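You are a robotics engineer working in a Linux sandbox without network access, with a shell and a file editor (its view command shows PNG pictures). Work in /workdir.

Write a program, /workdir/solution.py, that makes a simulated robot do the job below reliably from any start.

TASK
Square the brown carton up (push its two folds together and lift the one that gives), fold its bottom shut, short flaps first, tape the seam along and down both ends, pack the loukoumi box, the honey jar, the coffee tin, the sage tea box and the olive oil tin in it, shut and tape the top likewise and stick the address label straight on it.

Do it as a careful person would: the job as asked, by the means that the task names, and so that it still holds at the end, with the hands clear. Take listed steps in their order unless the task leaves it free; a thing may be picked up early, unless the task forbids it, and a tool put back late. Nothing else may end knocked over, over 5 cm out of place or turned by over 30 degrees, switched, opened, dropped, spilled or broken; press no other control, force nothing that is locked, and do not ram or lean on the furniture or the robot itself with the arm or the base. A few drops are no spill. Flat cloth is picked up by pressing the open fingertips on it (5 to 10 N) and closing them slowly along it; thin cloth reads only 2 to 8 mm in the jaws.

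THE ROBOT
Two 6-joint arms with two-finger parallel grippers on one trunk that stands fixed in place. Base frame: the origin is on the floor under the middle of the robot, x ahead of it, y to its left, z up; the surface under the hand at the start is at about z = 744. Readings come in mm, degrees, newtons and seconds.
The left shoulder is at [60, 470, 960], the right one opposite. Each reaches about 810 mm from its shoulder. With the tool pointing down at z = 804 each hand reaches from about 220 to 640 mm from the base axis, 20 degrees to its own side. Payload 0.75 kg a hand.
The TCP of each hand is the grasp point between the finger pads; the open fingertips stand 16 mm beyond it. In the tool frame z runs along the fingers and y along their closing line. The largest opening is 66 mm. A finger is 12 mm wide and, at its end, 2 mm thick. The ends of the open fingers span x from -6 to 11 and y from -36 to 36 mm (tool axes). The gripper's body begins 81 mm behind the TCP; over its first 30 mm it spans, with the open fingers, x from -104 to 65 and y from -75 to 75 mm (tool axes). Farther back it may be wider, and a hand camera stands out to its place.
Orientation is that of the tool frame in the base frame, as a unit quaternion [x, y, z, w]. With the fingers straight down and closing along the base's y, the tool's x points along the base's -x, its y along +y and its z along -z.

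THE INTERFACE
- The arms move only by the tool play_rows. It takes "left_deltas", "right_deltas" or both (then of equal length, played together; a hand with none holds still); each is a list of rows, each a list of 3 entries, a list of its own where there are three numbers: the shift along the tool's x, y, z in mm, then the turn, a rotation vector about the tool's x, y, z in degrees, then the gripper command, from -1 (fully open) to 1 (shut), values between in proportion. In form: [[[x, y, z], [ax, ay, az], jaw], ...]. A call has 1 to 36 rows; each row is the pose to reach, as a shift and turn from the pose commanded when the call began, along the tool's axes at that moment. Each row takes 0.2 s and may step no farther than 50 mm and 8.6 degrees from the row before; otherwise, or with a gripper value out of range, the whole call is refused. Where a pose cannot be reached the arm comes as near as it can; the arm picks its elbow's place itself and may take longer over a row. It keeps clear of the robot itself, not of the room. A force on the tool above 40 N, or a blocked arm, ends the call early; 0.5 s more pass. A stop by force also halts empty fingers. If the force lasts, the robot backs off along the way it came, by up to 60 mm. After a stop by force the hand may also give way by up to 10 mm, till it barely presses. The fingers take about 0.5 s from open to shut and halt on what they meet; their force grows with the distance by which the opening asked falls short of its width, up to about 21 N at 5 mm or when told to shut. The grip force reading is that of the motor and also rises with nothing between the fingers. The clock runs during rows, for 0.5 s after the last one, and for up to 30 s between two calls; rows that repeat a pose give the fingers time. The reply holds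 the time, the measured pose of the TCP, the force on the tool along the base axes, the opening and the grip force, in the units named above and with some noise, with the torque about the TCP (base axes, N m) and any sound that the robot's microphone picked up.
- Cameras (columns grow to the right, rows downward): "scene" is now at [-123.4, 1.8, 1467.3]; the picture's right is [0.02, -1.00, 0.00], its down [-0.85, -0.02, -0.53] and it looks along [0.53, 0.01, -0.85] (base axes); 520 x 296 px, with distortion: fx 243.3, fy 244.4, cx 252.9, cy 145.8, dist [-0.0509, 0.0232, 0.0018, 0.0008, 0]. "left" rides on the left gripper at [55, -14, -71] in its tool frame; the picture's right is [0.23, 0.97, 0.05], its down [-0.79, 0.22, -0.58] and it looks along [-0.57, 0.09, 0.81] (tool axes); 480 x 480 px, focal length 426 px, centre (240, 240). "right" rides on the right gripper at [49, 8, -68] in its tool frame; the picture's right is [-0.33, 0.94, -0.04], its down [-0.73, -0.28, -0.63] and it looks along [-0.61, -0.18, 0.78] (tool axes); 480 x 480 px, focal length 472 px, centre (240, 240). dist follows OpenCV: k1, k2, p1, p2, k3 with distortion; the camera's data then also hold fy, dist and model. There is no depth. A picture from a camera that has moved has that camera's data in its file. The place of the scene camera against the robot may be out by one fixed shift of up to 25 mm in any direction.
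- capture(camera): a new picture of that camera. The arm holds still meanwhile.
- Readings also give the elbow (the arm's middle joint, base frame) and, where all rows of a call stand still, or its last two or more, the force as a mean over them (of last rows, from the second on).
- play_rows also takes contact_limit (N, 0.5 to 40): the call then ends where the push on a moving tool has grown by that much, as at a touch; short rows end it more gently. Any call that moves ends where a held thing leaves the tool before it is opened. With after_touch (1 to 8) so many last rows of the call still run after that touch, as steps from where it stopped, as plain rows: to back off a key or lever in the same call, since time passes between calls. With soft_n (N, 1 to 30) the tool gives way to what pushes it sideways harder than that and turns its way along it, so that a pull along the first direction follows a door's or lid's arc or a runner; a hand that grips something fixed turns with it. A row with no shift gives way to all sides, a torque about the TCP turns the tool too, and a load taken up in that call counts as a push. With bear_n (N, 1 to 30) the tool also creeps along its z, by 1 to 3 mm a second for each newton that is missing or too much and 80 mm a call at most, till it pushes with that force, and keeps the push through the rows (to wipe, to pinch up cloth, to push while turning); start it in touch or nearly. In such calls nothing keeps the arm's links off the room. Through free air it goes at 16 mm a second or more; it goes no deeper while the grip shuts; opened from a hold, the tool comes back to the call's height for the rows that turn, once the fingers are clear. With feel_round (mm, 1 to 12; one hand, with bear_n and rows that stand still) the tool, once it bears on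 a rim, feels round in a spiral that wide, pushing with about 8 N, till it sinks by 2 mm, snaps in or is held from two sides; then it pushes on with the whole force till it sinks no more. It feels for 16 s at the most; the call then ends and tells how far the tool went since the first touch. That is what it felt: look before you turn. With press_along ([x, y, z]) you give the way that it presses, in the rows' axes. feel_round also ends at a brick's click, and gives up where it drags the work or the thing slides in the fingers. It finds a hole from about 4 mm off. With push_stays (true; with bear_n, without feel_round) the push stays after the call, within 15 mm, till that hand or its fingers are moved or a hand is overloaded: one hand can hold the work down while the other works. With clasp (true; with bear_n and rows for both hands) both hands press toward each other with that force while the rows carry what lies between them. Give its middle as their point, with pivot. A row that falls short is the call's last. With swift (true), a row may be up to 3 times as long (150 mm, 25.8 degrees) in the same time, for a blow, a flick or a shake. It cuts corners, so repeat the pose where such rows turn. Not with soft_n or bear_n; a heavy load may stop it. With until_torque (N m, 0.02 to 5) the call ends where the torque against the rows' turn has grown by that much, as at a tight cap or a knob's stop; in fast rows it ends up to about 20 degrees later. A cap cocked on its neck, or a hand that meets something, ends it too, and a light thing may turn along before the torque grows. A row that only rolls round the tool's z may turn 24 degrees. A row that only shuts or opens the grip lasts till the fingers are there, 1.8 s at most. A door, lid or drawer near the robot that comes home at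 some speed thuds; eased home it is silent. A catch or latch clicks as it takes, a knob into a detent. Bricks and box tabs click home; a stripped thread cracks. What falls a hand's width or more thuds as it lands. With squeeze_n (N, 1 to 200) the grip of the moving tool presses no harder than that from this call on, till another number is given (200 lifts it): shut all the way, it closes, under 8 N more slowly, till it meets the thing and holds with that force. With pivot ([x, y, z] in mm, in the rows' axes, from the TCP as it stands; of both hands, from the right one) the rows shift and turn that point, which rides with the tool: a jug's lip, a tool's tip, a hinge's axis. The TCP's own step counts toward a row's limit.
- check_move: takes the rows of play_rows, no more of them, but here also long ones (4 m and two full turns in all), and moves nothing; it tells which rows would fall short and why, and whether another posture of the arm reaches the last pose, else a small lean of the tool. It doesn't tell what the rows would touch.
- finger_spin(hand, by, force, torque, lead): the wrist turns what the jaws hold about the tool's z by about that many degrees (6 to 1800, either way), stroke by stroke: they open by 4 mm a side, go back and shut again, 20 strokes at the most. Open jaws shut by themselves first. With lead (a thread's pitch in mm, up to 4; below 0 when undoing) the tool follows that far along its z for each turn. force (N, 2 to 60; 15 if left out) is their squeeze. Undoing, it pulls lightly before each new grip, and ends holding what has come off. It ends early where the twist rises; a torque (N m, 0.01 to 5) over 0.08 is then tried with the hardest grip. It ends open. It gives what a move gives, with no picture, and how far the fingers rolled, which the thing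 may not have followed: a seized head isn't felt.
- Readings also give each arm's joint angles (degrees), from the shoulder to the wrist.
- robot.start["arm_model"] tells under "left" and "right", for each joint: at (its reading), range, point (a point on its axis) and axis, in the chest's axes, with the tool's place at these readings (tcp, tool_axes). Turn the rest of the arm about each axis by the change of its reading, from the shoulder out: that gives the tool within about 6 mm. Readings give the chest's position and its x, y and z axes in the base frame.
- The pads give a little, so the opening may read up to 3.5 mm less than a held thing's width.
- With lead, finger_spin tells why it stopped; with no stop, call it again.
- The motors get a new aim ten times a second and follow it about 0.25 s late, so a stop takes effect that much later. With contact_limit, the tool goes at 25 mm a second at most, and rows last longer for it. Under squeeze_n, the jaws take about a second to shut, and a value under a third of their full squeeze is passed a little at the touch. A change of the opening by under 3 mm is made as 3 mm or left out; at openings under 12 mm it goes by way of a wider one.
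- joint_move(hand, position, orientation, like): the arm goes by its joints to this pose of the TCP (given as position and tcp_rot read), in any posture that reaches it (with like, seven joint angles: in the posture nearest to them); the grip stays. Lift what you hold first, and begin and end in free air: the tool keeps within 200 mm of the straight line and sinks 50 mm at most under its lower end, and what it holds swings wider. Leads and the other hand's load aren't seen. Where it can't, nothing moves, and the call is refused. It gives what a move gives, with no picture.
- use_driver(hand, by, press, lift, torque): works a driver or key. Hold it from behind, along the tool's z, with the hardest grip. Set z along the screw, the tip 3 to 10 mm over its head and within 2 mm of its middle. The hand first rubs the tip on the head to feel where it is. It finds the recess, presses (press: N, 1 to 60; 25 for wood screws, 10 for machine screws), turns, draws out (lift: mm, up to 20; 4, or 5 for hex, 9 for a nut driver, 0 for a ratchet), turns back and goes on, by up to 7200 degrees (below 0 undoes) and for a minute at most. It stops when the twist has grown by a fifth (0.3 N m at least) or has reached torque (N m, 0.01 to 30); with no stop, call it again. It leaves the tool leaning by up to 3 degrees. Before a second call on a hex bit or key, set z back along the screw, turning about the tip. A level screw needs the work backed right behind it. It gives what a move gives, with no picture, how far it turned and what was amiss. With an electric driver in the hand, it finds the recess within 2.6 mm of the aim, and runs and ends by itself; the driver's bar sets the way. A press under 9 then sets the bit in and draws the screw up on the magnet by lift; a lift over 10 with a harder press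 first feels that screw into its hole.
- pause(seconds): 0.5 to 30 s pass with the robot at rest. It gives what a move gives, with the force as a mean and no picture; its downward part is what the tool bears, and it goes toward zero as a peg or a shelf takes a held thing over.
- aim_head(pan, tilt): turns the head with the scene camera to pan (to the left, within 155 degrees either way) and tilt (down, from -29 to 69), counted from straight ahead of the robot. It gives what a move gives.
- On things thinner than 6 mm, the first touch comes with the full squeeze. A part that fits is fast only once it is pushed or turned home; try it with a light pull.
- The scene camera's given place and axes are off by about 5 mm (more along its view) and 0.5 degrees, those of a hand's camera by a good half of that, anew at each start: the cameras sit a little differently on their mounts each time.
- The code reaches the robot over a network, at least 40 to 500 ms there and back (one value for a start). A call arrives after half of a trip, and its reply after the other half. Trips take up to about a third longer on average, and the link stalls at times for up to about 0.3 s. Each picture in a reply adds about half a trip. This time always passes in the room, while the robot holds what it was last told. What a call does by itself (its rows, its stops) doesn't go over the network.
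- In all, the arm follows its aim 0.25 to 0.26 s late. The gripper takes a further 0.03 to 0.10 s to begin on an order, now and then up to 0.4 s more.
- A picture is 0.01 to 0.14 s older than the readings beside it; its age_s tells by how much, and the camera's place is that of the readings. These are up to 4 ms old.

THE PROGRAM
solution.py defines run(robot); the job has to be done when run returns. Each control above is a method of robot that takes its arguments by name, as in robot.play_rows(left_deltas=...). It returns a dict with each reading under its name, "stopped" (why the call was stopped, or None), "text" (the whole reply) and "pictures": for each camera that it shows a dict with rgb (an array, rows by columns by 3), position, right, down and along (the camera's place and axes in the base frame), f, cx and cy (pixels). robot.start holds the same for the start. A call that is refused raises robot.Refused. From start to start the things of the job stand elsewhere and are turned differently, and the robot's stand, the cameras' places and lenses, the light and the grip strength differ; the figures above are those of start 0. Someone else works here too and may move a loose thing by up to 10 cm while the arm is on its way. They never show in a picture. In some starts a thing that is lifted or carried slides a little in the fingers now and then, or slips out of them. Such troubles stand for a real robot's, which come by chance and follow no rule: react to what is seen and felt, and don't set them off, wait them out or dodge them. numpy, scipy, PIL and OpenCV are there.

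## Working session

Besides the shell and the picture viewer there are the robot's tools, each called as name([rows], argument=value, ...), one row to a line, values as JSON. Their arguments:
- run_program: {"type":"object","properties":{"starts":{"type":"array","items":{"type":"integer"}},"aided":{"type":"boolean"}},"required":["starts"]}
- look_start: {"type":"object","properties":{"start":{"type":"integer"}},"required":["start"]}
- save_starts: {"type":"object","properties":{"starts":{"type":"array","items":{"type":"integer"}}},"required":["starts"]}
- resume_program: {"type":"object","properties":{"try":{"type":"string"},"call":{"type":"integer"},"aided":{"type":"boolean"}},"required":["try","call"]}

Start 0 reads:
time_s: 0.0
left_position: [360.6, 209.8, 1020.6]
left_tcp_rot: [0.002, 1.0, 0.006, -0.007]
left_ft_force: [0.7, -1.0, -0.1]
left_moment: [0.0, -0.03, 0.02]
left_grip_width: 66.1
left_gripper_force: 0.1
left_joint angles: [40.9, 8.4, 0.0, 86.9, 0.0, 85.8, 40.7]
left_elbow: [138.1, 402.9, 1248.0]
right_position: [328.3, -127.0, 1030.4]
right_tcp_rot: [-0.003, 1.0, -0.007, -0.006]
right_ft_force: [0.1, -0.5, -0.6]
right_moment: [0.06, -0.04, 0.0]
right_grip_width: 66.1
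right_gripper_force: 0.0
right_joint angles: [51.9, 15.9, 0.0, 74.5, 0.1, 90.7, 51.6]
right_elbow: [146.0, -360.0, 1232.1]
chest position: [-0.0, -0.1, 960.0]
chest axes: [[1.0, 0.0, 0.0], [0.0, 1.0, 0.0], [0.0, 0.0, 1.0]]
head pan, tilt: [1.3, 58.3]
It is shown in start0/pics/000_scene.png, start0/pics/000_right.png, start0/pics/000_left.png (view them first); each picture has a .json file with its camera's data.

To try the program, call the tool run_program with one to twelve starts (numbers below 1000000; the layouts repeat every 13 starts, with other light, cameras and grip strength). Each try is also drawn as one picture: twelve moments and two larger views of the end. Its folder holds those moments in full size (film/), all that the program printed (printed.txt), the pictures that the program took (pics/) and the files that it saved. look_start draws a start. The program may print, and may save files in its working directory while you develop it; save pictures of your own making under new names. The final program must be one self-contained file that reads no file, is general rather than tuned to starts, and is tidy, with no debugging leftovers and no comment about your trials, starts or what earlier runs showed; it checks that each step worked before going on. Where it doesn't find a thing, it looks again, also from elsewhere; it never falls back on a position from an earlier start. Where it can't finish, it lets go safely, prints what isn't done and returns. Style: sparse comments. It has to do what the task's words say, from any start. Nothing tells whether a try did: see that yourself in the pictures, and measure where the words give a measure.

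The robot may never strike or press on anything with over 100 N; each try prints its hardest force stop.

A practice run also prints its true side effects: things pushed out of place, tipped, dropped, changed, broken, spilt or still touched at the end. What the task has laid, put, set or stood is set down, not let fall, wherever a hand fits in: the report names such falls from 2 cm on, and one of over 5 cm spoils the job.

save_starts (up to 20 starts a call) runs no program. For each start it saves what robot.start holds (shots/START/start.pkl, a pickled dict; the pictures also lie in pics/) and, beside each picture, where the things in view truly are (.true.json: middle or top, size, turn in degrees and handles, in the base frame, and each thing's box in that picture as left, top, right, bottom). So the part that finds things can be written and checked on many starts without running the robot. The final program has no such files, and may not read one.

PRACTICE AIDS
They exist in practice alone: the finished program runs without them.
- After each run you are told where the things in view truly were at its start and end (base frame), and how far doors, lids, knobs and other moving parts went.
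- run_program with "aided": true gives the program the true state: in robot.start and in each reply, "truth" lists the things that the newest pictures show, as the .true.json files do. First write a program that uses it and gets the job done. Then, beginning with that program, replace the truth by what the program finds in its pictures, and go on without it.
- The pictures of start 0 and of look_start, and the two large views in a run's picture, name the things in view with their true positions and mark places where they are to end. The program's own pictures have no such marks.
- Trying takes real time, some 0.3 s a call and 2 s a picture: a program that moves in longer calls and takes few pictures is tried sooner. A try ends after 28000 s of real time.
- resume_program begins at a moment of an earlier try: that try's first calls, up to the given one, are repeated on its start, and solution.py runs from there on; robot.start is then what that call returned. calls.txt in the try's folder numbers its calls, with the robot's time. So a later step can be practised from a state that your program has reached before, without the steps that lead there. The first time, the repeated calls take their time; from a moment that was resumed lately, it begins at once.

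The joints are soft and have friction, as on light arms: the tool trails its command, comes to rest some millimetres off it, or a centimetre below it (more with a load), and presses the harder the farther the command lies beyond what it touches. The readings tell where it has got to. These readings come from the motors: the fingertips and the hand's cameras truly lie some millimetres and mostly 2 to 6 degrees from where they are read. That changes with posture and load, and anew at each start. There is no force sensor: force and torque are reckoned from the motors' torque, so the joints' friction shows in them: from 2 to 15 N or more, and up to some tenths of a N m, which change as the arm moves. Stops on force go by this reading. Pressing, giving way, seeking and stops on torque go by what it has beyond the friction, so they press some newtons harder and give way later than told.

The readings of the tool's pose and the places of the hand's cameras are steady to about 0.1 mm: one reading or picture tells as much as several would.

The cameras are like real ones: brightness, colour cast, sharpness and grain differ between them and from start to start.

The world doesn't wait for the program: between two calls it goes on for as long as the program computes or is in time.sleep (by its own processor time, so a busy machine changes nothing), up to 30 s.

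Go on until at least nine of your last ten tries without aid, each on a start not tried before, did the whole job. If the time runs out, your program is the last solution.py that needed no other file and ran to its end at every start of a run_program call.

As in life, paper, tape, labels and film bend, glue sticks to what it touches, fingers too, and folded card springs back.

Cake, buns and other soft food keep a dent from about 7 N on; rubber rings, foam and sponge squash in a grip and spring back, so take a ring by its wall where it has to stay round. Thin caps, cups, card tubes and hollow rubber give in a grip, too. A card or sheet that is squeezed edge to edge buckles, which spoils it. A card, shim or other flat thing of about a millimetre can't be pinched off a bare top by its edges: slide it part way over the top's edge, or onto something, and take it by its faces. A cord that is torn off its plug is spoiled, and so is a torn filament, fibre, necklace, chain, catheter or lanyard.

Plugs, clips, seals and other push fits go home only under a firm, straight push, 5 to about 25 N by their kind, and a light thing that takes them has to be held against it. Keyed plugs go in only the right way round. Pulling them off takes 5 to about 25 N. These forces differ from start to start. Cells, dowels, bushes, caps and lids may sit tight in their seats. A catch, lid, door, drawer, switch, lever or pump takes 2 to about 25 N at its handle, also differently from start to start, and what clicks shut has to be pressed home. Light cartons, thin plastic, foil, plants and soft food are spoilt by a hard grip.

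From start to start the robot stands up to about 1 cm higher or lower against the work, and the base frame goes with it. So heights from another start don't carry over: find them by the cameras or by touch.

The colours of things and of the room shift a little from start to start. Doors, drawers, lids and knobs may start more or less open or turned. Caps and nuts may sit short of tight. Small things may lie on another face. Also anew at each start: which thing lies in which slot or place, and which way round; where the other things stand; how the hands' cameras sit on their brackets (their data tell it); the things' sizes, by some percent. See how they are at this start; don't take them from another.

```bash
cd /workdir; ls -laR . | head -50; cat start0/pics/*.json; nproc; free -g; python3 -V
```

```text
.:
total 16
drwxr-xr-x  4 agent agent 4096 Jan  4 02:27 .
drwxr-xr-x 22 root  root  4096 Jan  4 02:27 ..
drwxr-xr-x  2 agent agent 4096 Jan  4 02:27 pics
drwxr-xr-x  3 agent agent 4096 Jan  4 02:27 start0

./pics:
total 8
drwxr-xr-x 2 agent agent 4096 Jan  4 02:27 .
drwxr-xr-x 4 agent agent 4096 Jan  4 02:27 ..

./start0:
total 12
drwxr-xr-x 3 agent agent 4096 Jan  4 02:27 .
drwxr-xr-x 4 agent agent 4096 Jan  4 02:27 ..
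drwxr-xr-x 2 agent agent 4096 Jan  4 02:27 pics

./start0/pics:
total 844
drwxr-xr-x 2 agent agent   4096 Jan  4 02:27 .
drwxr-xr-x 3 agent agent   4096 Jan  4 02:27 ..
-rw-r--r-- 1 agent agent    194 Jan  1  1970 000_left.json
-rw-r--r-- 1 agent agent 265863 Jan  1  1970 000_left.png
-rw-r--r-- 1 agent agent    196 Jan  1  1970 000_right.json
-rw-r--r-- 1 agent agent 308296 Jan  1  1970 000_right.png
-rw-r--r-- 1 agent agent    271 Jan  1  1970 000_scene.json
-rw-r--r-- 1 agent agent 264636 Jan  1  1970 000_scene.png
{"position": [306.2, 196.5, 1093.1], "right": [-0.2292, 0.9727, -0.037], "down": [0.7958, 0.209, 0.5682], "along": [0.5604, 0.1008, -0.822], "f": 426.2, "cx": 240.0, "cy": 240.0, "age_s": 0.034}{"position": [279.8, -119.2, 1098.6], "right": [0.3221, 0.9465, 0.0168], "down": [0.7356, -0.2614, 0.625], "along": [0.596, -0.1889, -0.7804], "f": 471.5, "cx": 240.0, "cy": 240.0, "age_s": 0.045}{"position": [-123.4, 1.8, 1467.3], "right": [0.0221, -0.9998, 0.0], "down": [-0.8508, -0.0188, -0.5251], "along": [0.525, 0.0116, -0.851], "f": 243.3, "cx": 252.9, "cy": 145.8, "fy": 244.4, "dist": [-0.0509, 0.0232, 0.0018, 0.0008, 0], "model": "radial", "age_s": 0.029}2
               total        used        free      shared  buff/cache   available
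Mem:               3           0           3           0           0           3
Swap:              0           0           0
Python 3.13.15
```

View /workdir/start0/pics/000_scene.png

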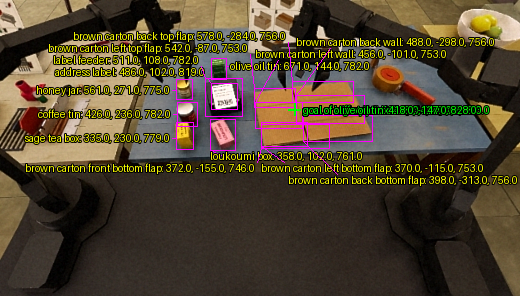

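View /workdir/start0/pics/000_right.png

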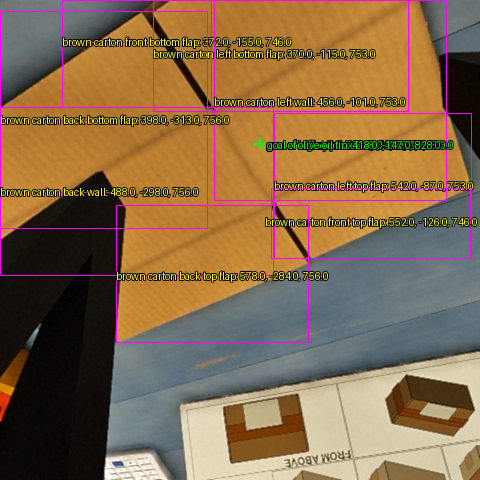

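View /workdir/start0/pics/000_left.png

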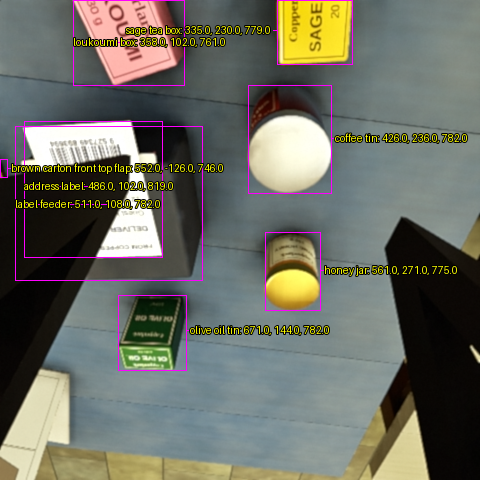

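save_starts(starts=[0,1,2,3,4,5,6,7,8,9,10,11,12])

```text
shots/0: start.pkl, pics/000_scene.true.json, pics/000_right.true.json, pics/000_left.true.json
shots/1: start.pkl, pics/000_scene.true.json, pics/000_right.true.json, pics/000_left.true.json
shots/2: start.pkl, pics/000_scene.true.json, pics/000_right.true.json, pics/000_left.true.json
shots/3: start.pkl, pics/000_scene.true.json, pics/000_right.true.json, pics/000_left.true.json
shots/4: start.pkl, pics/000_scene.true.json, pics/000_right.true.json, pics/000_left.true.json
shots/5: start.pkl, pics/000_scene.true.json, pics/000_right.true.json, pics/000_left.true.json
shots/6: start.pkl, pics/000_scene.true.json, pics/000_right.true.json, pics/000_left.true.json
shots/7: start.pkl, pics/000_scene.true.json, pics/000_right.true.json, pics/000_left.true.json
shots/8: start.pkl, pics/000_scene.true.json, pics/000_right.true.json, pics/000_left.true.json
shots/9: start.pkl, pics/000_scene.true.json, pics/000_right.true.json, pics/000_left.true.json
shots/10: start.pkl, pics/000_scene.true.json, pics/000_right.true.json, pics/000_left.true.json
shots/11: start.pkl, pics/000_scene.true.json, pics/000_right.true.json, pics/000_left.true.json
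shots/12: start.pkl, pics/000_scene.true.json, pics/000_right.true.json, pics/000_left.true.json
```

look_start(start=1)

```text
time_s: 0.0
left_position: [318.3, 152.9, 1054.7]
left_tcp_rot: [0.001, 1.0, 0.006, -0.006]
left_ft_force: [0.3, -0.5, -1.2]
left_moment: [0.0, 0.04, 0.02]
left_grip_width: 66.0
left_gripper_force: 0.1
left_joint angles: [50.8, 10.4, 0.0, 77.7, 0.1, 92.9, 50.6]
left_elbow: [130.9, 383.2, 1243.8]
right_position: [277.1, -80.1, 1068.9]
right_tcp_rot: [-0.003, 1.0, -0.007, -0.003]
right_ft_force: [0.3, -0.5, -0.1]
right_moment: [0.02, 0.04, -0.06]
right_grip_width: 66.0
right_gripper_force: 0.1
right_joint angles: [60.9, 18.7, 0.0, 62.9, 0.0, 99.3, 60.5]
right_elbow: [134.0, -337.1, 1225.0]
chest position: [-0.1, -0.0, 960.0]
chest axes: [[1.0, 0.0, 0.0], [0.0, 1.0, 0.0], [0.0, 0.0, 1.0]]
head pan, tilt: [-7.0, 47.0]
pictures: runs/002_start1/pics/000_scene.png, runs/002_start1/pics/000_right.png, runs/002_start1/pics/000_left.png
```

```bash
cd /workdir; cat shots/0/pics/000_scene.true.json; echo; ls shots/0/pics; python3 -c "
import pickle
d=pickle.load(open('shots/0/start.pkl','rb'))
for k,v in d.items():
    if k=='pictures':
        for c,p in v.items(): print(c,{a:(b if a!='rgb' else b.shape) for a,b in p.items()})
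    else: print(k,v)
"; pip list 2>/dev/null
```

```text
{"time_s": 0.0, "things": [{"name": "loukoumi box", "centre": [358.0, 102.0, 761.0], "size": [100.0, 52.0, 34.0], "yaw": 27.0, "tilt": 0, "foot_top_z": [744.0, 778.0], "box": [210, 119, 235, 150]}, {"name": "brown carton inside", "top": [418.0, -147.0, 828.0], "size": [228.0, 148.0], "yaw": -81.0}, {"name": "honey jar", "centre": [561.0, 271.0, 775.0], "size": [50.0, 50.0, 62.0], "yaw": -93.0, "tilt": 0, "foot_top_z": [744.0, 807.0], "box": [176, 79, 192, 99]}, {"name": "coffee tin", "centre": [426.0, 236.0, 782.0], "size": [58.0, 58.0, 76.0], "yaw": 5.0, "tilt": 0, "foot_top_z": [744.0, 820.0], "box": [177, 102, 197, 126]}, {"name": "sage tea box", "centre": [335.0, 230.0, 779.0], "size": [62.0, 42.0, 70.0], "yaw": -167.0, "tilt": 0, "foot_top_z": [744.0, 814.0], "box": [176, 122, 193, 149]}, {"name": "olive oil tin", "centre": [671.0, 144.0, 782.0], "size": [55.0, 36.0, 76.0], "yaw": -80.0, "tilt": 0, "foot_top_z": [744.0, 820.0], "box": [211, 58, 226, 79]}, {"name": "address label", "centre": [486.0, 102.0, 819.0], "size": [76.0, 114.0, 0.0], "yaw": -76.0, "tilt": 0, "foot_top_z": [819.0, 820.0], "box": [211, 83, 237, 109]}, {"name": "brown carton left bottom flap", "centre": [370.0, -115.0, 753.0], "handles": [[342.0, -145.0, 754.0]], "moves": "turns", "axis": [0.16, -0.99, 0.03], "pivot": [410.0, -108.0, 753.0], "now": 0.0, "shut_open": [90.0, 0.0], "box": [261, 122, 307, 146]}, {"name": "brown carton front bottom flap", "centre": [372.0, -155.0, 746.0], "handles": [[334.0, -122.0, 746.0]], "moves": "turns", "axis": [-0.16, 0.99, 0.0], "pivot": [412.0, -148.0, 746.0], "now": 0.0, "shut_open": [90.0, 0.0], "box": [261, 124, 329, 148]}, {"name": "label feeder", "centre": [511.0, 108.0, 782.0], "size": [120.0, 118.0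, 75.0], "yaw": -76.0, "tilt": 0, "foot_top_z": [744.0, 819.0], "box": [205, 78, 242, 116]}, {"name": "brown carton left wall", "centre": [456.0, -101.0, 753.0], "moves": "turns", "axis": [-0.99, -0.16, 0.0], "pivot": [469.0, -180.0, 754.0], "now": 2.0, "shut_open": [90.0, 0.0], "box": [255, 102, 302, 128]}, {"name": "brown carton back bottom flap", "centre": [398.0, -313.0, 756.0], "handles": [[372.0, -356.0, 756.0]], "moves": "turns", "axis": [0.16, -0.99, 0.0], "pivot": [438.0, -306.0, 756.0], "now": 0.0, "shut_open": [90.0, 0.0], "box": [303, 115, 372, 141]}, {"name": "brown carton left top flap", "centre": [542.0, -87.0, 753.0], "handles": [[574.0, -82.0, 753.0]], "moves": "turns", "axis": [-0.16, 0.99, -0.03], "pivot": [502.0, -93.0, 753.0], "now": 0.0, "shut_open": [90.0, 0.0], "box": [254, 88, 295, 107]}, {"name": "brown carton back wall", "centre": [488.0, -298.0, 756.0], "moves": "turns", "axis": [-0.99, -0.16, 0.0], "pivot": [507.0, -417.0, 754.0], "now": 178.0, "shut_open": [90.0, 0.0], "box": [296, 95, 364, 123]}, {"name": "brown carton front top flap", "centre": [552.0, -126.0, 746.0], "handles": [[584.0, -121.0, 746.0]], "moves": "turns", "axis": [0.16, -0.99, 0.0], "pivot": [512.0, -132.0, 746.0], "now": 0.0, "shut_open": [90.0, 0.0]}, {"name": "brown carton back top flap", "centre": [578.0, -284.0, 756.0], "handles": [[610.0, -278.0, 756.0]], "moves": "turns", "axis": [-0.16, 0.99, 0.0], "pivot": [538.0, -290.0, 756.0], "now": 0.0, "shut_open": [90.0, 0.0], "box": [292, 81, 353, 102]}]}
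000_left.json
000_left.png
000_left.true.json
000_right.json
000_right.png
000_right.true.json
000_scene.json
000_scene.png
000_scene.true.json
stopped None
text time_s: 0.0
left_position: [360.6, 209.8, 1020.6]
left_tcp_rot: [0.002, 1.0, 0.006, -0.007]
left_ft_force: [0.7, -1.0, -0.1]
left_moment: [0.0, -0.03, 0.02]
left_grip_width: 66.1
left_gripper_force: 0.1
left_joint angles: [40.9, 8.4, 0.0, 86.9, 0.0, 85.8, 40.7]
left_elbow: [138.1, 402.9, 1248.0]
right_position: [328.3, -127.0, 1030.4]
right_tcp_rot: [-0.003, 1.0, -0.007, -0.006]
right_ft_force: [0.1, -0.5, -0.6]
right_moment: [0.06, -0.04, 0.0]
right_grip_width: 66.1
right_gripper_force: 0.0
right_joint angles: [51.9, 15.9, 0.0, 74.5, 0.1, 90.7, 51.6]
right_elbow: [146.0, -360.0, 1232.1]
chest position: [-0.0, -0.1, 960.0]
chest axes: [[1.0, 0.0, 0.0], [0.0, 1.0, 0.0], [0.0, 0.0, 1.0]]
head pan, tilt: [1.3, 58.3]
time_s 0.0
left_position [360.6, 209.8, 1020.6]
left_tcp_rot [0.002, 1.0, 0.006, -0.007]
left_ft_force [0.7, -1.0, -0.1]
left_moment [0.0, -0.03, 0.02]
left_grip_width 66.1
left_gripper_force 0.1
left_joint angles [40.9, 8.4, 0.0, 86.9, 0.0, 85.8, 40.7]
left_elbow [138.1, 402.9, 1248.0]
right_position [328.3, -127.0, 1030.4]
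right_tcp_rot [-0.003, 1.0, -0.007, -0.006]
right_ft_force [0.1, -0.5, -0.6]
right_moment [0.06, -0.04, 0.0]
right_grip_width 66.1
right_gripper_force 0.0
right_joint angles [51.9, 15.9, 0.0, 74.5, 0.1, 90.7, 51.6]
right_elbow [146.0, -360.0, 1232.1]
chest position [-0.0, -0.1, 960.0]
chest axes [[1.0, 0.0, 0.0], [0.0, 1.0, 0.0], [0.0, 0.0, 1.0]]
head pan, tilt [1.3, 58.3]
scene {'position': array([-123.4,    1.8, 1467.3]), 'right': array([ 0.0221, -0.9998,  0.    ]), 'down': array([-0.8508, -0.0188, -0.5251]), 'along': array([ 0.525 ,  0.0116, -0.851 ]), 'f': 243.3, 'cx': 252.9, 'cy': 145.8, 'fy': 244.4, 'dist': array([-0.0509,  0.0232,  0.0018,  0.0008,  0.    ]), 'model': 'radial', 'age_s': 0.029, 'rgb': (296, 520, 3)}
right {'position': array([ 279.8, -119.2, 1098.6]), 'right': array([0.3221, 0.9465, 0.0168]), 'down': array([ 0.7356, -0.2614,  0.625 ]), 'along': array([ 0.596 , -0.1889, -0.7804]), 'f': 471.5, 'cx': 240.0, 'cy': 240.0, 'age_s': 0.045, 'rgb': (480, 480, 3)}
left {'position': array([ 306.2,  196.5, 1093.1]), 'right': array([-0.2292,  0.9727, -0.037 ]), 'down': array([0.7958, 0.209 , 0.5682]), 'along': array([ 0.5604,  0.1008, -0.822 ]), 'f': 426.2, 'cx': 240.0, 'cy': 240.0, 'age_s': 0.034, 'rgb': (480, 480, 3)}
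arm_model {'left': {'at': [40.87, 8.38, 0.0, 86.93, -0.01, 85.77, 40.65], 'range': [[-175.0, 175.0], [-104.0, 70.0], [0.0, 0.0], [2.0, 178.0], [-175.0, 175.0], [-105.0, 126.0], [-175.0, 175.0]], 'point': [[60.0, 470.0, -48.1], [60.0, 470.0, 0.0], [60.0, 470.0, 0.0], [137.6, 402.8, 288.1], [288.2, 272.5, 269.6], [363.5, 207.4, 260.4], [362.0, 208.7, 155.6]], 'axis': [[0.0, 0.0, -1.0], [0.6544, 0.7562, 0.0], [0.0, 0.0, 0.0], [0.6544, 0.7562, 0.0], [-0.7529, 0.6516, 0.0925], [0.6544, 0.7561, 0.0002], [0.0142, -0.0125, 0.9998]], 'slides': [False, False, False, False, False, False, False], 'tcp': [360.7, 209.9, 60.6], 'tool_axes': [[-0.9999, 0.003, 0.0134], [0.0032, 0.9999, 0.0125], [-0.0134, 0.0125, -0.9998]]}, 'right': {'at': [51.93, 15.86, 0.0, 74.55, 0.05, 90.65, 51.63], 'range': [[-175.0, 175.0], [-104.0, 70.0], [0.0, 0.0], [2.0, 178.0], [-175.0, 175.0], [-105.0, 126.0], [-175.0, 175.0]], 'point': [[60.0, -470.0, -48.0], [60.0, -470.0, 0.0], [60.0, -470.0, 0.0], [145.9, -360.4, 272.3], [269.2, -202.9, 270.9], [330.9, -124.2, 270.2], [329.6, -125.7, 165.4]], 'axis': [[0.0, 0.0, 1.0], [-0.7873, 0.6166, 0.0], [0.0, 0.0, 0.0], [-0.7873, 0.6166, 0.0], [0.6166, 0.7872, -0.0071], [-0.7873, 0.6166, 0.0009], [-0.0121, -0.014, -0.9998]], 'slides': [False, False, False, False, False, False, False], 'tcp': [328.5, -127.0, 70.5], 'tool_axes': [[-0.9999, -0.0044, 0.0114], [-0.0046, 0.9999, -0.0139], [-0.0113, -0.014, -0.9998]]}}
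```

View /workdir/runs/002_start1/pics/000_scene.png

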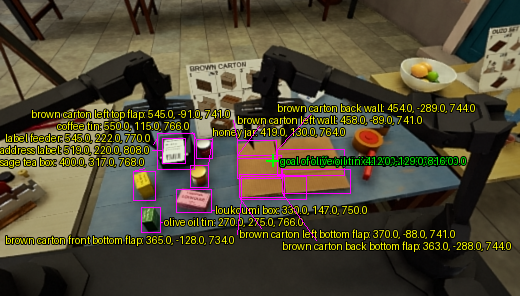

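```bash
cd /workdir; mkdir -p v; cat > mont.py <<'E'
import sys,cv2,numpy as np
def mont(files,out,cols,scale=1.0,crop=None,label=True):
    ims=[]
    for f in files:
        im=cv2.imread(f) if isinstance(f,str) else f
        if crop: im=im[crop[1]:crop[3],crop[0]:crop[2]]
        im=cv2.resize(im,None,fx=scale,fy=scale,interpolation=cv2.INTER_CUBIC if scale>1 else cv2.INTER_AREA)
        if label and isinstance(f,str): cv2.putText(im,f[-28:],(2,12),0,0.4,(0,255,255),1)
        ims.append(im)
    h=max(i.shape[0] for i in ims);w=max(i.shape[1] for i in ims)
    rows=(len(ims)+cols-1)//cols
    o=np.zeros((rows*h,cols*w,3),np.uint8)
    for k,i in enumerate(ims): o[k//cols*h:k//cols*h+i.shape[0],k%cols*w:k%cols*w+i.shape[1]]=i
    cv2.imwrite(out,o)
if __name__=='__main__':
    mont(sys.argv[4:],sys.argv[1],int(sys.argv[2]),float(sys.argv[3]))
E
python3 mont.py v/a.png 3 1.2 shots/{0,1,2,3,4,5,6,7,8,9,10,11}/pics/000_scene.png
python3 - <<'E'
import json
for s in range(13):
    T={}
    for c in ['scene','left','right']:
        for t in json.load(open(f'shots/{s}/pics/000_{c}.true.json'))['things']: T[t['name']]=t
    print('--',s)
    for n in sorted(T):
        t=T[n]
        if 'flap' in n: continue
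        print('  ',n,{k:v for k,v in t.items() if k not in('name','box','moves','shut_open','tilt')})
E
```

```text
-- 0
   address label {'centre': [486.0, 102.0, 819.0], 'size': [76.0, 114.0, 0.0], 'yaw': -76.0, 'foot_top_z': [819.0, 820.0]}
   brown carton back wall {'centre': [488.0, -298.0, 756.0], 'axis': [-0.99, -0.16, 0.0], 'pivot': [507.0, -417.0, 754.0], 'now': 178.0}
   brown carton inside {'top': [418.0, -147.0, 828.0], 'size': [228.0, 148.0], 'yaw': -81.0}
   brown carton left wall {'centre': [456.0, -101.0, 753.0], 'axis': [-0.99, -0.16, 0.0], 'pivot': [469.0, -180.0, 754.0], 'now': 2.0}
   coffee tin {'centre': [426.0, 236.0, 782.0], 'size': [58.0, 58.0, 76.0], 'yaw': 5.0, 'foot_top_z': [744.0, 820.0]}
   honey jar {'centre': [561.0, 271.0, 775.0], 'size': [50.0, 50.0, 62.0], 'yaw': -93.0, 'foot_top_z': [744.0, 807.0]}
   label feeder {'centre': [511.0, 108.0, 782.0], 'size': [120.0, 118.0, 75.0], 'yaw': -76.0, 'foot_top_z': [744.0, 819.0]}
   loukoumi box {'centre': [358.0, 102.0, 761.0], 'size': [100.0, 52.0, 34.0], 'yaw': 27.0, 'foot_top_z': [744.0, 778.0]}
   olive oil tin {'centre': [671.0, 144.0, 782.0], 'size': [55.0, 36.0, 76.0], 'yaw': -80.0, 'foot_top_z': [744.0, 820.0]}
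   sage tea box {'centre': [335.0, 230.0, 779.0], 'size': [62.0, 42.0, 70.0], 'yaw': -167.0, 'foot_top_z': [744.0, 814.0]}
-- 1
   address label {'centre': [519.0, 220.0, 808.0], 'size': [76.0, 114.0, 0.0], 'yaw': -86.0, 'foot_top_z': [807.0, 808.0]}
   brown carton {'centre': [457.0, -129.0, 734.0], 'size': [240.0, 101.0, 4.0], 'yaw': -91.0, 'foot_top_z': [732.0, 736.0]}
   brown carton back wall {'centre': [454.0, -289.0, 744.0], 'axis': [-1.0, 0.02, 0.0], 'pivot': [452.0, -409.0, 742.0], 'now': 178.0}
   brown carton inside {'top': [412.0, -129.0, 816.0], 'size': [228.0, 148.0], 'yaw': -91.0}
   brown carton left wall {'centre': [458.0, -89.0, 741.0], 'axis': [-1.0, 0.02, 0.0], 'pivot': [456.0, -169.0, 742.0], 'now': 2.0}
   coffee tin {'centre': [550.0, 115.0, 766.0], 'size': [52.0, 52.0, 68.0], 'yaw': -69.0, 'foot_top_z': [732.0, 800.0]}
   honey jar {'centre': [419.0, 130.0, 764.0], 'size': [53.0, 53.0, 64.0], 'yaw': -179.0, 'foot_top_z': [732.0, 796.0]}
   label feeder {'centre': [545.0, 222.0, 770.0], 'size': [120.0, 118.0, 75.0], 'yaw': -86.0, 'foot_top_z': [732.0, 807.0]}
   loukoumi box {'centre': [330.0, 147.0, 750.0], 'size': [101.0, 53.0, 34.0], 'yaw': -108.0, 'foot_top_z': [732.0, 767.0]}
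   olive oil tin {'centre': [270.0, 275.0, 766.0], 'size': [49.0, 32.0, 68.0], 'yaw': 2.0, 'foot_top_z': [732.0, 800.0]}
   sage tea box {'centre': [400.0, 317.0, 768.0], 'size': [63.0, 43.0, 71.0], 'yaw': -157.0, 'foot_top_z': [732.0, 803.0]}
-- 2
   address label {'centre': [540.0, 130.0, 819.0], 'size': [76.0, 114.0, 0.0], 'yaw': -85.0, 'foot_top_z': [818.0, 819.0]}
   brown carton inside {'top': [385.0, -204.0, 827.0], 'size': [228.0, 148.0], 'yaw': -77.0}
   brown carton left wall {'centre': [419.0, -154.0, 752.0], 'axis': [-0.97, -0.23, 0.0], 'pivot': [438.0, -232.0, 753.0], 'now': 2.0}
   coffee tin {'centre': [449.0, 226.0, 778.0], 'size': [52.0, 52.0, 69.0], 'yaw': 116.0, 'foot_top_z': [744.0, 812.0]}
   honey jar {'centre': [397.0, 288.0, 777.0], 'size': [56.0, 56.0, 67.0], 'yaw': 61.0, 'foot_top_z': [744.0, 811.0]}
   loukoumi box {'centre': [449.0, 97.0, 759.0], 'size': [93.0, 48.0, 31.0], 'yaw': 67.0, 'foot_top_z': [744.0, 775.0]}
   notched rail {'centre': [437.0, 700.0, 775.0], 'size': [193.0, 4.0, 48.0], 'yaw': 4.0, 'foot_top_z': [751.0, 800.0]}
   olive oil tin {'centre': [603.0, 247.0, 778.0], 'size': [50.0, 32.0, 69.0], 'yaw': -44.0, 'foot_top_z': [744.0, 812.0]}
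   sage tea box {'centre': [521.0, 31.0, 776.0], 'size': [57.0, 39.0, 65.0], 'yaw': -22.0, 'foot_top_z': [744.0, 808.0]}
   slotted rack {'centre': [429.0, 721.0, 753.0], 'size': [116.0, 108.0, 19.0], 'yaw': 6.0, 'foot_top_z': [744.0, 763.0]}
   wind shield {'centre': [426.0, 755.0, 789.0], 'size': [97.0, 4.0, 75.0], 'yaw': 6.0, 'foot_top_z': [751.0, 827.0]}
-- 3
   address label {'centre': [595.0, 176.0, 817.0], 'size': [76.0, 114.0, 0.0], 'yaw': -103.0, 'foot_top_z': [817.0, 818.0]}
   brown carton back wall {'centre': [483.0, -338.0, 753.0], 'axis': [-0.95, -0.3, 0.0], 'pivot': [519.0, -452.0, 751.0], 'now': 178.0}
   brown carton inside {'top': [393.0, -199.0, 826.0], 'size': [228.0, 148.0], 'yaw': -73.0}
   brown carton left wall {'centre': [424.0, -147.0, 751.0], 'axis': [-0.95, -0.3, 0.0], 'pivot': [447.0, -223.0, 752.0], 'now': 2.0}
   coffee tin {'centre': [420.0, 298.0, 779.0], 'size': [57.0, 57.0, 74.0], 'yaw': -4.0, 'foot_top_z': [742.0, 816.0]}
   honey jar {'centre': [461.0, 13.0, 772.0], 'size': [53.0, 53.0, 60.0], 'yaw': -168.0, 'foot_top_z': [742.0, 802.0]}
   loukoumi box {'centre': [358.0, 63.0, 760.0], 'size': [103.0, 53.0, 35.0], 'yaw': 173.0, 'foot_top_z': [742.0, 777.0]}
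   notched rail {'centre': [566.0, 710.0, 777.0], 'size': [213.0, 4.0, 53.0], 'yaw': -29.0, 'foot_top_z': [751.0, 804.0]}
   olive oil tin {'centre': [387.0, 153.0, 779.0], 'size': [54.0, 35.0, 74.0], 'yaw': -159.0, 'foot_top_z': [742.0, 816.0]}
   sage tea box {'centre': [583.0, 60.0, 778.0], 'size': [64.0, 43.0, 72.0], 'yaw': 40.0, 'foot_top_z': [742.0, 814.0]}
   slotted rack {'centre': [566.0, 710.0, 753.0], 'size': [128.0, 119.0, 21.0], 'yaw': -29.0, 'foot_top_z': [742.0, 763.0]}
   wind shield {'centre': [585.0, 743.0, 792.0], 'size': [106.0, 4.0, 83.0], 'yaw': -29.0, 'foot_top_z': [751.0, 834.0]}
-- 4
   address label {'centre': [553.0, 41.0, 806.0], 'size': [76.0, 114.0, 0.0], 'yaw': -103.0, 'foot_top_z': [805.0, 806.0]}
   brown carton {'centre': [390.0, -136.0, 732.0], 'size': [240.0, 101.0, 4.0], 'yaw': -97.0, 'foot_top_z': [730.0, 734.0]}
   brown carton back wall {'centre': [372.0, -295.0, 742.0], 'axis': [-0.99, 0.12, 0.0], 'pivot': [358.0, -414.0, 740.0], 'now': 178.0}
   brown carton inside {'top': [346.0, -131.0, 814.0], 'size': [228.0, 148.0], 'yaw': -97.0}
   brown carton left wall {'centre': [395.0, -96.0, 739.0], 'axis': [-0.99, 0.12, 0.0], 'pivot': [386.0, -176.0, 740.0], 'now': 2.0}
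   coffee tin {'centre': [626.0, 147.0, 769.0], 'size': [58.0, 58.0, 76.0], 'yaw': 13.0, 'foot_top_z': [730.0, 807.0]}
   honey jar {'centre': [545.0, 193.0, 764.0], 'size': [54.0, 54.0, 67.0], 'yaw': -148.0, 'foot_top_z': [730.0, 797.0]}
   label feeder {'centre': [578.0, 36.0, 768.0], 'size': [120.0, 118.0, 75.0], 'yaw': -103.0, 'foot_top_z': [730.0, 805.0]}
   loukoumi box {'centre': [420.0, 97.0, 747.0], 'size': [101.0, 52.0, 34.0], 'yaw': -3.0, 'foot_top_z': [730.0, 765.0]}
   olive oil tin {'centre': [404.0, 190.0, 769.0], 'size': [55.0, 36.0, 76.0], 'yaw': 115.0, 'foot_top_z': [730.0, 807.0]}
   sage tea box {'centre': [335.0, 221.0, 766.0], 'size': [62.0, 42.0, 70.0], 'yaw': -85.0, 'foot_top_z': [730.0, 801.0]}
-- 5
   address label {'centre': [575.0, 116.0, 815.0], 'size': [76.0, 114.0, 0.0], 'yaw': -103.0, 'foot_top_z': [814.0, 815.0]}
   brown carton {'centre': [494.0, -184.0, 741.0], 'size': [240.0, 101.0, 4.0], 'yaw': -95.0, 'foot_top_z': [739.0, 743.0]}
   brown carton back wall {'centre': [479.0, -343.0, 751.0], 'axis': [-1.0, 0.09, 0.0], 'pivot': [468.0, -462.0, 749.0], 'now': 178.0}
   brown carton inside {'top': [450.0, -179.0, 823.0], 'size': [228.0, 148.0], 'yaw': -95.0}
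   brown carton left wall {'centre': [498.0, -144.0, 748.0], 'axis': [-1.0, 0.09, 0.0], 'pivot': [491.0, -223.0, 749.0], 'now': 2.0}
   coffee tin {'centre': [357.0, 285.0, 777.0], 'size': [57.0, 57.0, 74.0], 'yaw': 4.0, 'foot_top_z': [739.0, 814.0]}
   honey jar {'centre': [307.0, 100.0, 772.0], 'size': [56.0, 56.0, 66.0], 'yaw': -133.0, 'foot_top_z': [739.0, 805.0]}
   loukoumi box {'centre': [431.0, 92.0, 755.0], 'size': [95.0, 49.0, 32.0], 'yaw': 173.0, 'foot_top_z': [739.0, 772.0]}
   olive oil tin {'centre': [439.0, 173.0, 777.0], 'size': [54.0, 35.0, 74.0], 'yaw': -158.0, 'foot_top_z': [739.0, 814.0]}
   sage tea box {'centre': [567.0, 227.0, 773.0], 'size': [59.0, 40.0, 66.0], 'yaw': -168.0, 'foot_top_z': [739.0, 806.0]}
-- 6
   address label {'centre': [579.0, 48.0, 806.0], 'size': [76.0, 114.0, 0.0], 'yaw': -64.0, 'foot_top_z': [806.0, 807.0]}
   brown carton back wall {'centre': [258.0, -330.0, 742.0], 'axis': [-0.94, 0.34, 0.0], 'pivot': [218.0, -443.0, 740.0], 'now': 178.0}
   brown carton inside {'top': [270.0, -165.0, 815.0], 'size': [228.0, 148.0], 'yaw': -110.0}
   brown carton left wall {'centre': [326.0, -142.0, 740.0], 'axis': [-0.94, 0.34, 0.0], 'pivot': [299.0, -218.0, 741.0], 'now': 2.0}
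   coffee tin {'centre': [436.0, 216.0, 765.0], 'size': [52.0, 52.0, 69.0], 'yaw': 58.0, 'foot_top_z': [731.0, 800.0]}
   honey jar {'centre': [382.0, 77.0, 762.0], 'size': [53.0, 53.0, 62.0], 'yaw': 154.0, 'foot_top_z': [731.0, 793.0]}
   label feeder {'centre': [602.0, 59.0, 769.0], 'size': [120.0, 118.0, 75.0], 'yaw': -64.0, 'foot_top_z': [731.0, 806.0]}
   loukoumi box {'centre': [293.0, 139.0, 747.0], 'size': [93.0, 48.0, 32.0], 'yaw': 126.0, 'foot_top_z': [731.0, 763.0]}
   olive oil tin {'centre': [314.0, 350.0, 765.0], 'size': [50.0, 32.0, 69.0], 'yaw': -105.0, 'foot_top_z': [731.0, 800.0]}
   sage tea box {'centre': [415.0, 337.0, 764.0], 'size': [58.0, 39.0, 65.0], 'yaw': 27.0, 'foot_top_z': [731.0, 796.0]}
-- 7
   address label {'centre': [563.0, 23.0, 816.0], 'size': [76.0, 114.0, 0.0], 'yaw': -103.0, 'foot_top_z': [815.0, 816.0]}
   brown carton back wall {'centre': [356.0, -362.0, 752.0], 'axis': [-1.0, 0.08, 0.0], 'pivot': [347.0, -481.0, 750.0], 'now': 178.0}
   brown carton inside {'top': [324.0, -199.0, 824.0], 'size': [228.0, 148.0], 'yaw': -94.0}
   brown carton left wall {'centre': [371.0, -162.0, 749.0], 'axis': [-1.0, 0.08, 0.0], 'pivot': [365.0, -242.0, 750.0], 'now': 2.0}
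   coffee tin {'centre': [450.0, 245.0, 779.0], 'size': [59.0, 59.0, 78.0], 'yaw': -13.0, 'foot_top_z': [740.0, 818.0]}
   honey jar {'centre': [342.0, 134.0, 773.0], 'size': [50.0, 50.0, 65.0], 'yaw': -47.0, 'foot_top_z': [740.0, 805.0]}
   label feeder {'centre': [588.0, 18.0, 778.0], 'size': [120.0, 118.0, 75.0], 'yaw': -103.0, 'foot_top_z': [740.0, 815.0]}
   loukoumi box {'centre': [457.0, -18.0, 758.0], 'size': [103.0, 53.0, 35.0], 'yaw': -104.0, 'foot_top_z': [740.0, 775.0]}
   olive oil tin {'centre': [518.0, 182.0, 779.0], 'size': [56.0, 37.0, 78.0], 'yaw': -124.0, 'foot_top_z': [740.0, 818.0]}
   sage tea box {'centre': [356.0, 223.0, 776.0], 'size': [64.0, 43.0, 72.0], 'yaw': 66.0, 'foot_top_z': [740.0, 812.0]}
-- 8
   address label {'centre': [539.0, 100.0, 806.0], 'size': [76.0, 114.0, 0.0], 'yaw': -82.0, 'foot_top_z': [805.0, 807.0]}
   brown carton inside {'top': [401.0, -185.0, 814.0], 'size': [228.0, 148.0], 'yaw': -87.0}
   brown carton left wall {'centre': [444.0, -143.0, 739.0], 'axis': [-1.0, -0.05, 0.0], 'pivot': [447.0, -223.0, 740.0], 'now': 2.0}
   coffee tin {'centre': [425.0, 229.0, 766.0], 'size': [54.0, 54.0, 71.0], 'yaw': 162.0, 'foot_top_z': [731.0, 802.0]}
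   honey jar {'centre': [553.0, 243.0, 764.0], 'size': [50.0, 50.0, 66.0], 'yaw': 12.0, 'foot_top_z': [731.0, 797.0]}
   loukoumi box {'centre': [338.0, 90.0, 748.0], 'size': [100.0, 52.0, 34.0], 'yaw': -1.0, 'foot_top_z': [731.0, 765.0]}
   notched rail {'centre': [533.0, 657.0, 764.0], 'size': [201.0, 4.0, 50.0], 'yaw': -5.0, 'foot_top_z': [739.0, 789.0]}
   olive oil tin {'centre': [420.0, 41.0, 766.0], 'size': [51.0, 33.0, 71.0], 'yaw': 59.0, 'foot_top_z': [731.0, 802.0]}
   sage tea box {'centre': [333.0, 235.0, 766.0], 'size': [62.0, 42.0, 70.0], 'yaw': -49.0, 'foot_top_z': [731.0, 801.0]}
   slotted rack {'centre': [536.0, 693.0, 741.0], 'size': [121.0, 113.0, 20.0], 'yaw': -5.0, 'foot_top_z': [731.0, 751.0]}
   wind shield {'centre': [540.0, 729.0, 778.0], 'size': [101.0, 4.0, 78.0], 'yaw': -5.0, 'foot_top_z': [739.0, 817.0]}
-- 9
   address label {'centre': [573.0, 97.0, 805.0], 'size': [76.0, 114.0, 0.0], 'yaw': -100.0, 'foot_top_z': [805.0, 806.0]}
   brown carton {'centre': [413.0, -163.0, 732.0], 'size': [240.0, 101.0, 4.0], 'yaw': -124.0, 'foot_top_z': [730.0, 734.0]}
   brown carton back wall {'centre': [324.0, -296.0, 742.0], 'axis': [-0.83, 0.55, 0.0], 'pivot': [258.0, -397.0, 740.0], 'now': 178.0}
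   brown carton inside {'top': [375.0, -139.0, 814.0], 'size': [228.0, 148.0], 'yaw': -124.0}
   brown carton left wall {'centre': [435.0, -130.0, 739.0], 'axis': [-0.83, 0.55, 0.0], 'pivot': [391.0, -196.0, 740.0], 'now': 2.0}
   coffee tin {'centre': [536.0, 244.0, 764.0], 'size': [51.0, 51.0, 67.0], 'yaw': 155.0, 'foot_top_z': [730.0, 797.0]}
   honey jar {'centre': [311.0, 305.0, 764.0], 'size': [54.0, 54.0, 67.0], 'yaw': -83.0, 'foot_top_z': [730.0, 797.0]}
   loukoumi box {'centre': [318.0, 124.0, 748.0], 'size': [105.0, 55.0, 36.0], 'yaw': -92.0, 'foot_top_z': [730.0, 766.0]}
   olive oil tin {'centre': [404.0, 88.0, 764.0], 'size': [48.0, 32.0, 67.0], 'yaw': -55.0, 'foot_top_z': [730.0, 797.0]}
   sage tea box {'centre': [414.0, 277.0, 767.0], 'size': [65.0, 44.0, 73.0], 'yaw': 136.0, 'foot_top_z': [730.0, 804.0]}
-- 10
   address label {'centre': [663.0, 129.0, 818.0], 'size': [76.0, 114.0, 0.0], 'yaw': -106.0, 'foot_top_z': [818.0, 819.0]}
   brown carton back wall {'centre': [484.0, -307.0, 754.0], 'axis': [-1.0, 0.09, 0.0], 'pivot': [474.0, -426.0, 752.0], 'now': 178.0}
   brown carton inside {'top': [454.0, -144.0, 827.0], 'size': [228.0, 148.0], 'yaw': -95.0}
   brown carton left wall {'centre': [502.0, -107.0, 752.0], 'axis': [-1.0, 0.09, 0.0], 'pivot': [495.0, -187.0, 753.0], 'now': 2.0}
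   coffee tin {'centre': [473.0, 127.0, 780.0], 'size': [57.0, 57.0, 74.0], 'yaw': 110.0, 'foot_top_z': [743.0, 817.0]}
   honey jar {'centre': [489.0, 50.0, 773.0], 'size': [54.0, 54.0, 60.0], 'yaw': -56.0, 'foot_top_z': [743.0, 803.0]}
   label feeder {'centre': [688.0, 122.0, 781.0], 'size': [120.0, 118.0, 75.0], 'yaw': -106.0, 'foot_top_z': [743.0, 818.0]}
   loukoumi box {'centre': [347.0, 160.0, 761.0], 'size': [107.0, 55.0, 36.0], 'yaw': 122.0, 'foot_top_z': [743.0, 779.0]}
   olive oil tin {'centre': [611.0, 225.0, 780.0], 'size': [54.0, 35.0, 74.0], 'yaw': -10.0, 'foot_top_z': [743.0, 817.0]}
   sage tea box {'centre': [418.0, 274.0, 780.0], 'size': [66.0, 45.0, 75.0], 'yaw': 180.0, 'foot_top_z': [743.0, 818.0]}
-- 11
   address label {'centre': [563.0, 202.0, 815.0], 'size': [76.0, 114.0, 0.0], 'yaw': -79.0, 'foot_top_z': [814.0, 815.0]}
   brown carton {'centre': [495.0, -64.0, 741.0], 'size': [240.0, 101.0, 4.0], 'yaw': -96.0, 'foot_top_z': [739.0, 743.0]}
   brown carton back wall {'centre': [478.0, -223.0, 751.0], 'axis': [-0.99, 0.11, 0.0], 'pivot': [465.0, -343.0, 749.0], 'now': 178.0}
   brown carton inside {'top': [451.0, -60.0, 823.0], 'size': [228.0, 148.0], 'yaw': -96.0}
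   brown carton left wall {'centre': [499.0, -25.0, 748.0], 'axis': [-0.99, 0.11, 0.0], 'pivot': [491.0, -104.0, 749.0], 'now': 2.0}
   coffee tin {'centre': [572.0, 84.0, 777.0], 'size': [57.0, 57.0, 75.0], 'yaw': -65.0, 'foot_top_z': [739.0, 814.0]}
   honey jar {'centre': [338.0, 278.0, 772.0], 'size': [50.0, 50.0, 66.0], 'yaw': 80.0, 'foot_top_z': [739.0, 805.0]}
   loukoumi box {'centre': [436.0, 376.0, 756.0], 'size': [98.0, 51.0, 33.0], 'yaw': 146.0, 'foot_top_z': [739.0, 773.0]}
   olive oil tin {'centre': [457.0, 148.0, 777.0], 'size': [54.0, 35.0, 75.0], 'yaw': -100.0, 'foot_top_z': [739.0, 814.0]}
   sage tea box {'centre': [361.0, 137.0, 774.0], 'size': [61.0, 41.0, 69.0], 'yaw': -27.0, 'foot_top_z': [739.0, 808.0]}
-- 12
   address label {'centre': [566.0, 154.0, 812.0], 'size': [76.0, 114.0, 0.0], 'yaw': -87.0, 'foot_top_z': [811.0, 812.0]}
   brown carton back wall {'centre': [480.0, -222.0, 748.0], 'axis': [-0.98, -0.2, 0.0], 'pivot': [504.0, -340.0, 746.0], 'now': 178.0}
   brown carton inside {'top': [405.0, -74.0, 820.0], 'size': [228.0, 148.0], 'yaw': -79.0}
   brown carton left wall {'centre': [441.0, -26.0, 745.0], 'axis': [-0.98, -0.2, 0.0], 'pivot': [457.0, -105.0, 746.0], 'now': 2.0}
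   coffee tin {'centre': [301.0, 334.0, 771.0], 'size': [53.0, 53.0, 69.0], 'yaw': -174.0, 'foot_top_z': [736.0, 806.0]}
   honey jar {'centre': [502.0, 300.0, 768.0], 'size': [53.0, 53.0, 64.0], 'yaw': -70.0, 'foot_top_z': [736.0, 800.0]}
   label feeder {'centre': [592.0, 155.0, 774.0], 'size': [120.0, 118.0, 75.0], 'yaw': -87.0, 'foot_top_z': [736.0, 811.0]}
   loukoumi box {'centre': [324.0, 170.0, 754.0], 'size': [103.0, 53.0, 35.0], 'yaw': -137.0, 'foot_top_z': [736.0, 771.0]}
   olive oil tin {'centre': [426.0, 141.0, 771.0], 'size': [50.0, 33.0, 69.0], 'yaw': 178.0, 'foot_top_z': [736.0, 806.0]}
   sage tea box {'centre': [430.0, 264.0, 772.0], 'size': [64.0, 43.0, 72.0], 'yaw': -172.0, 'foot_top_z': [736.0, 808.0]}
```

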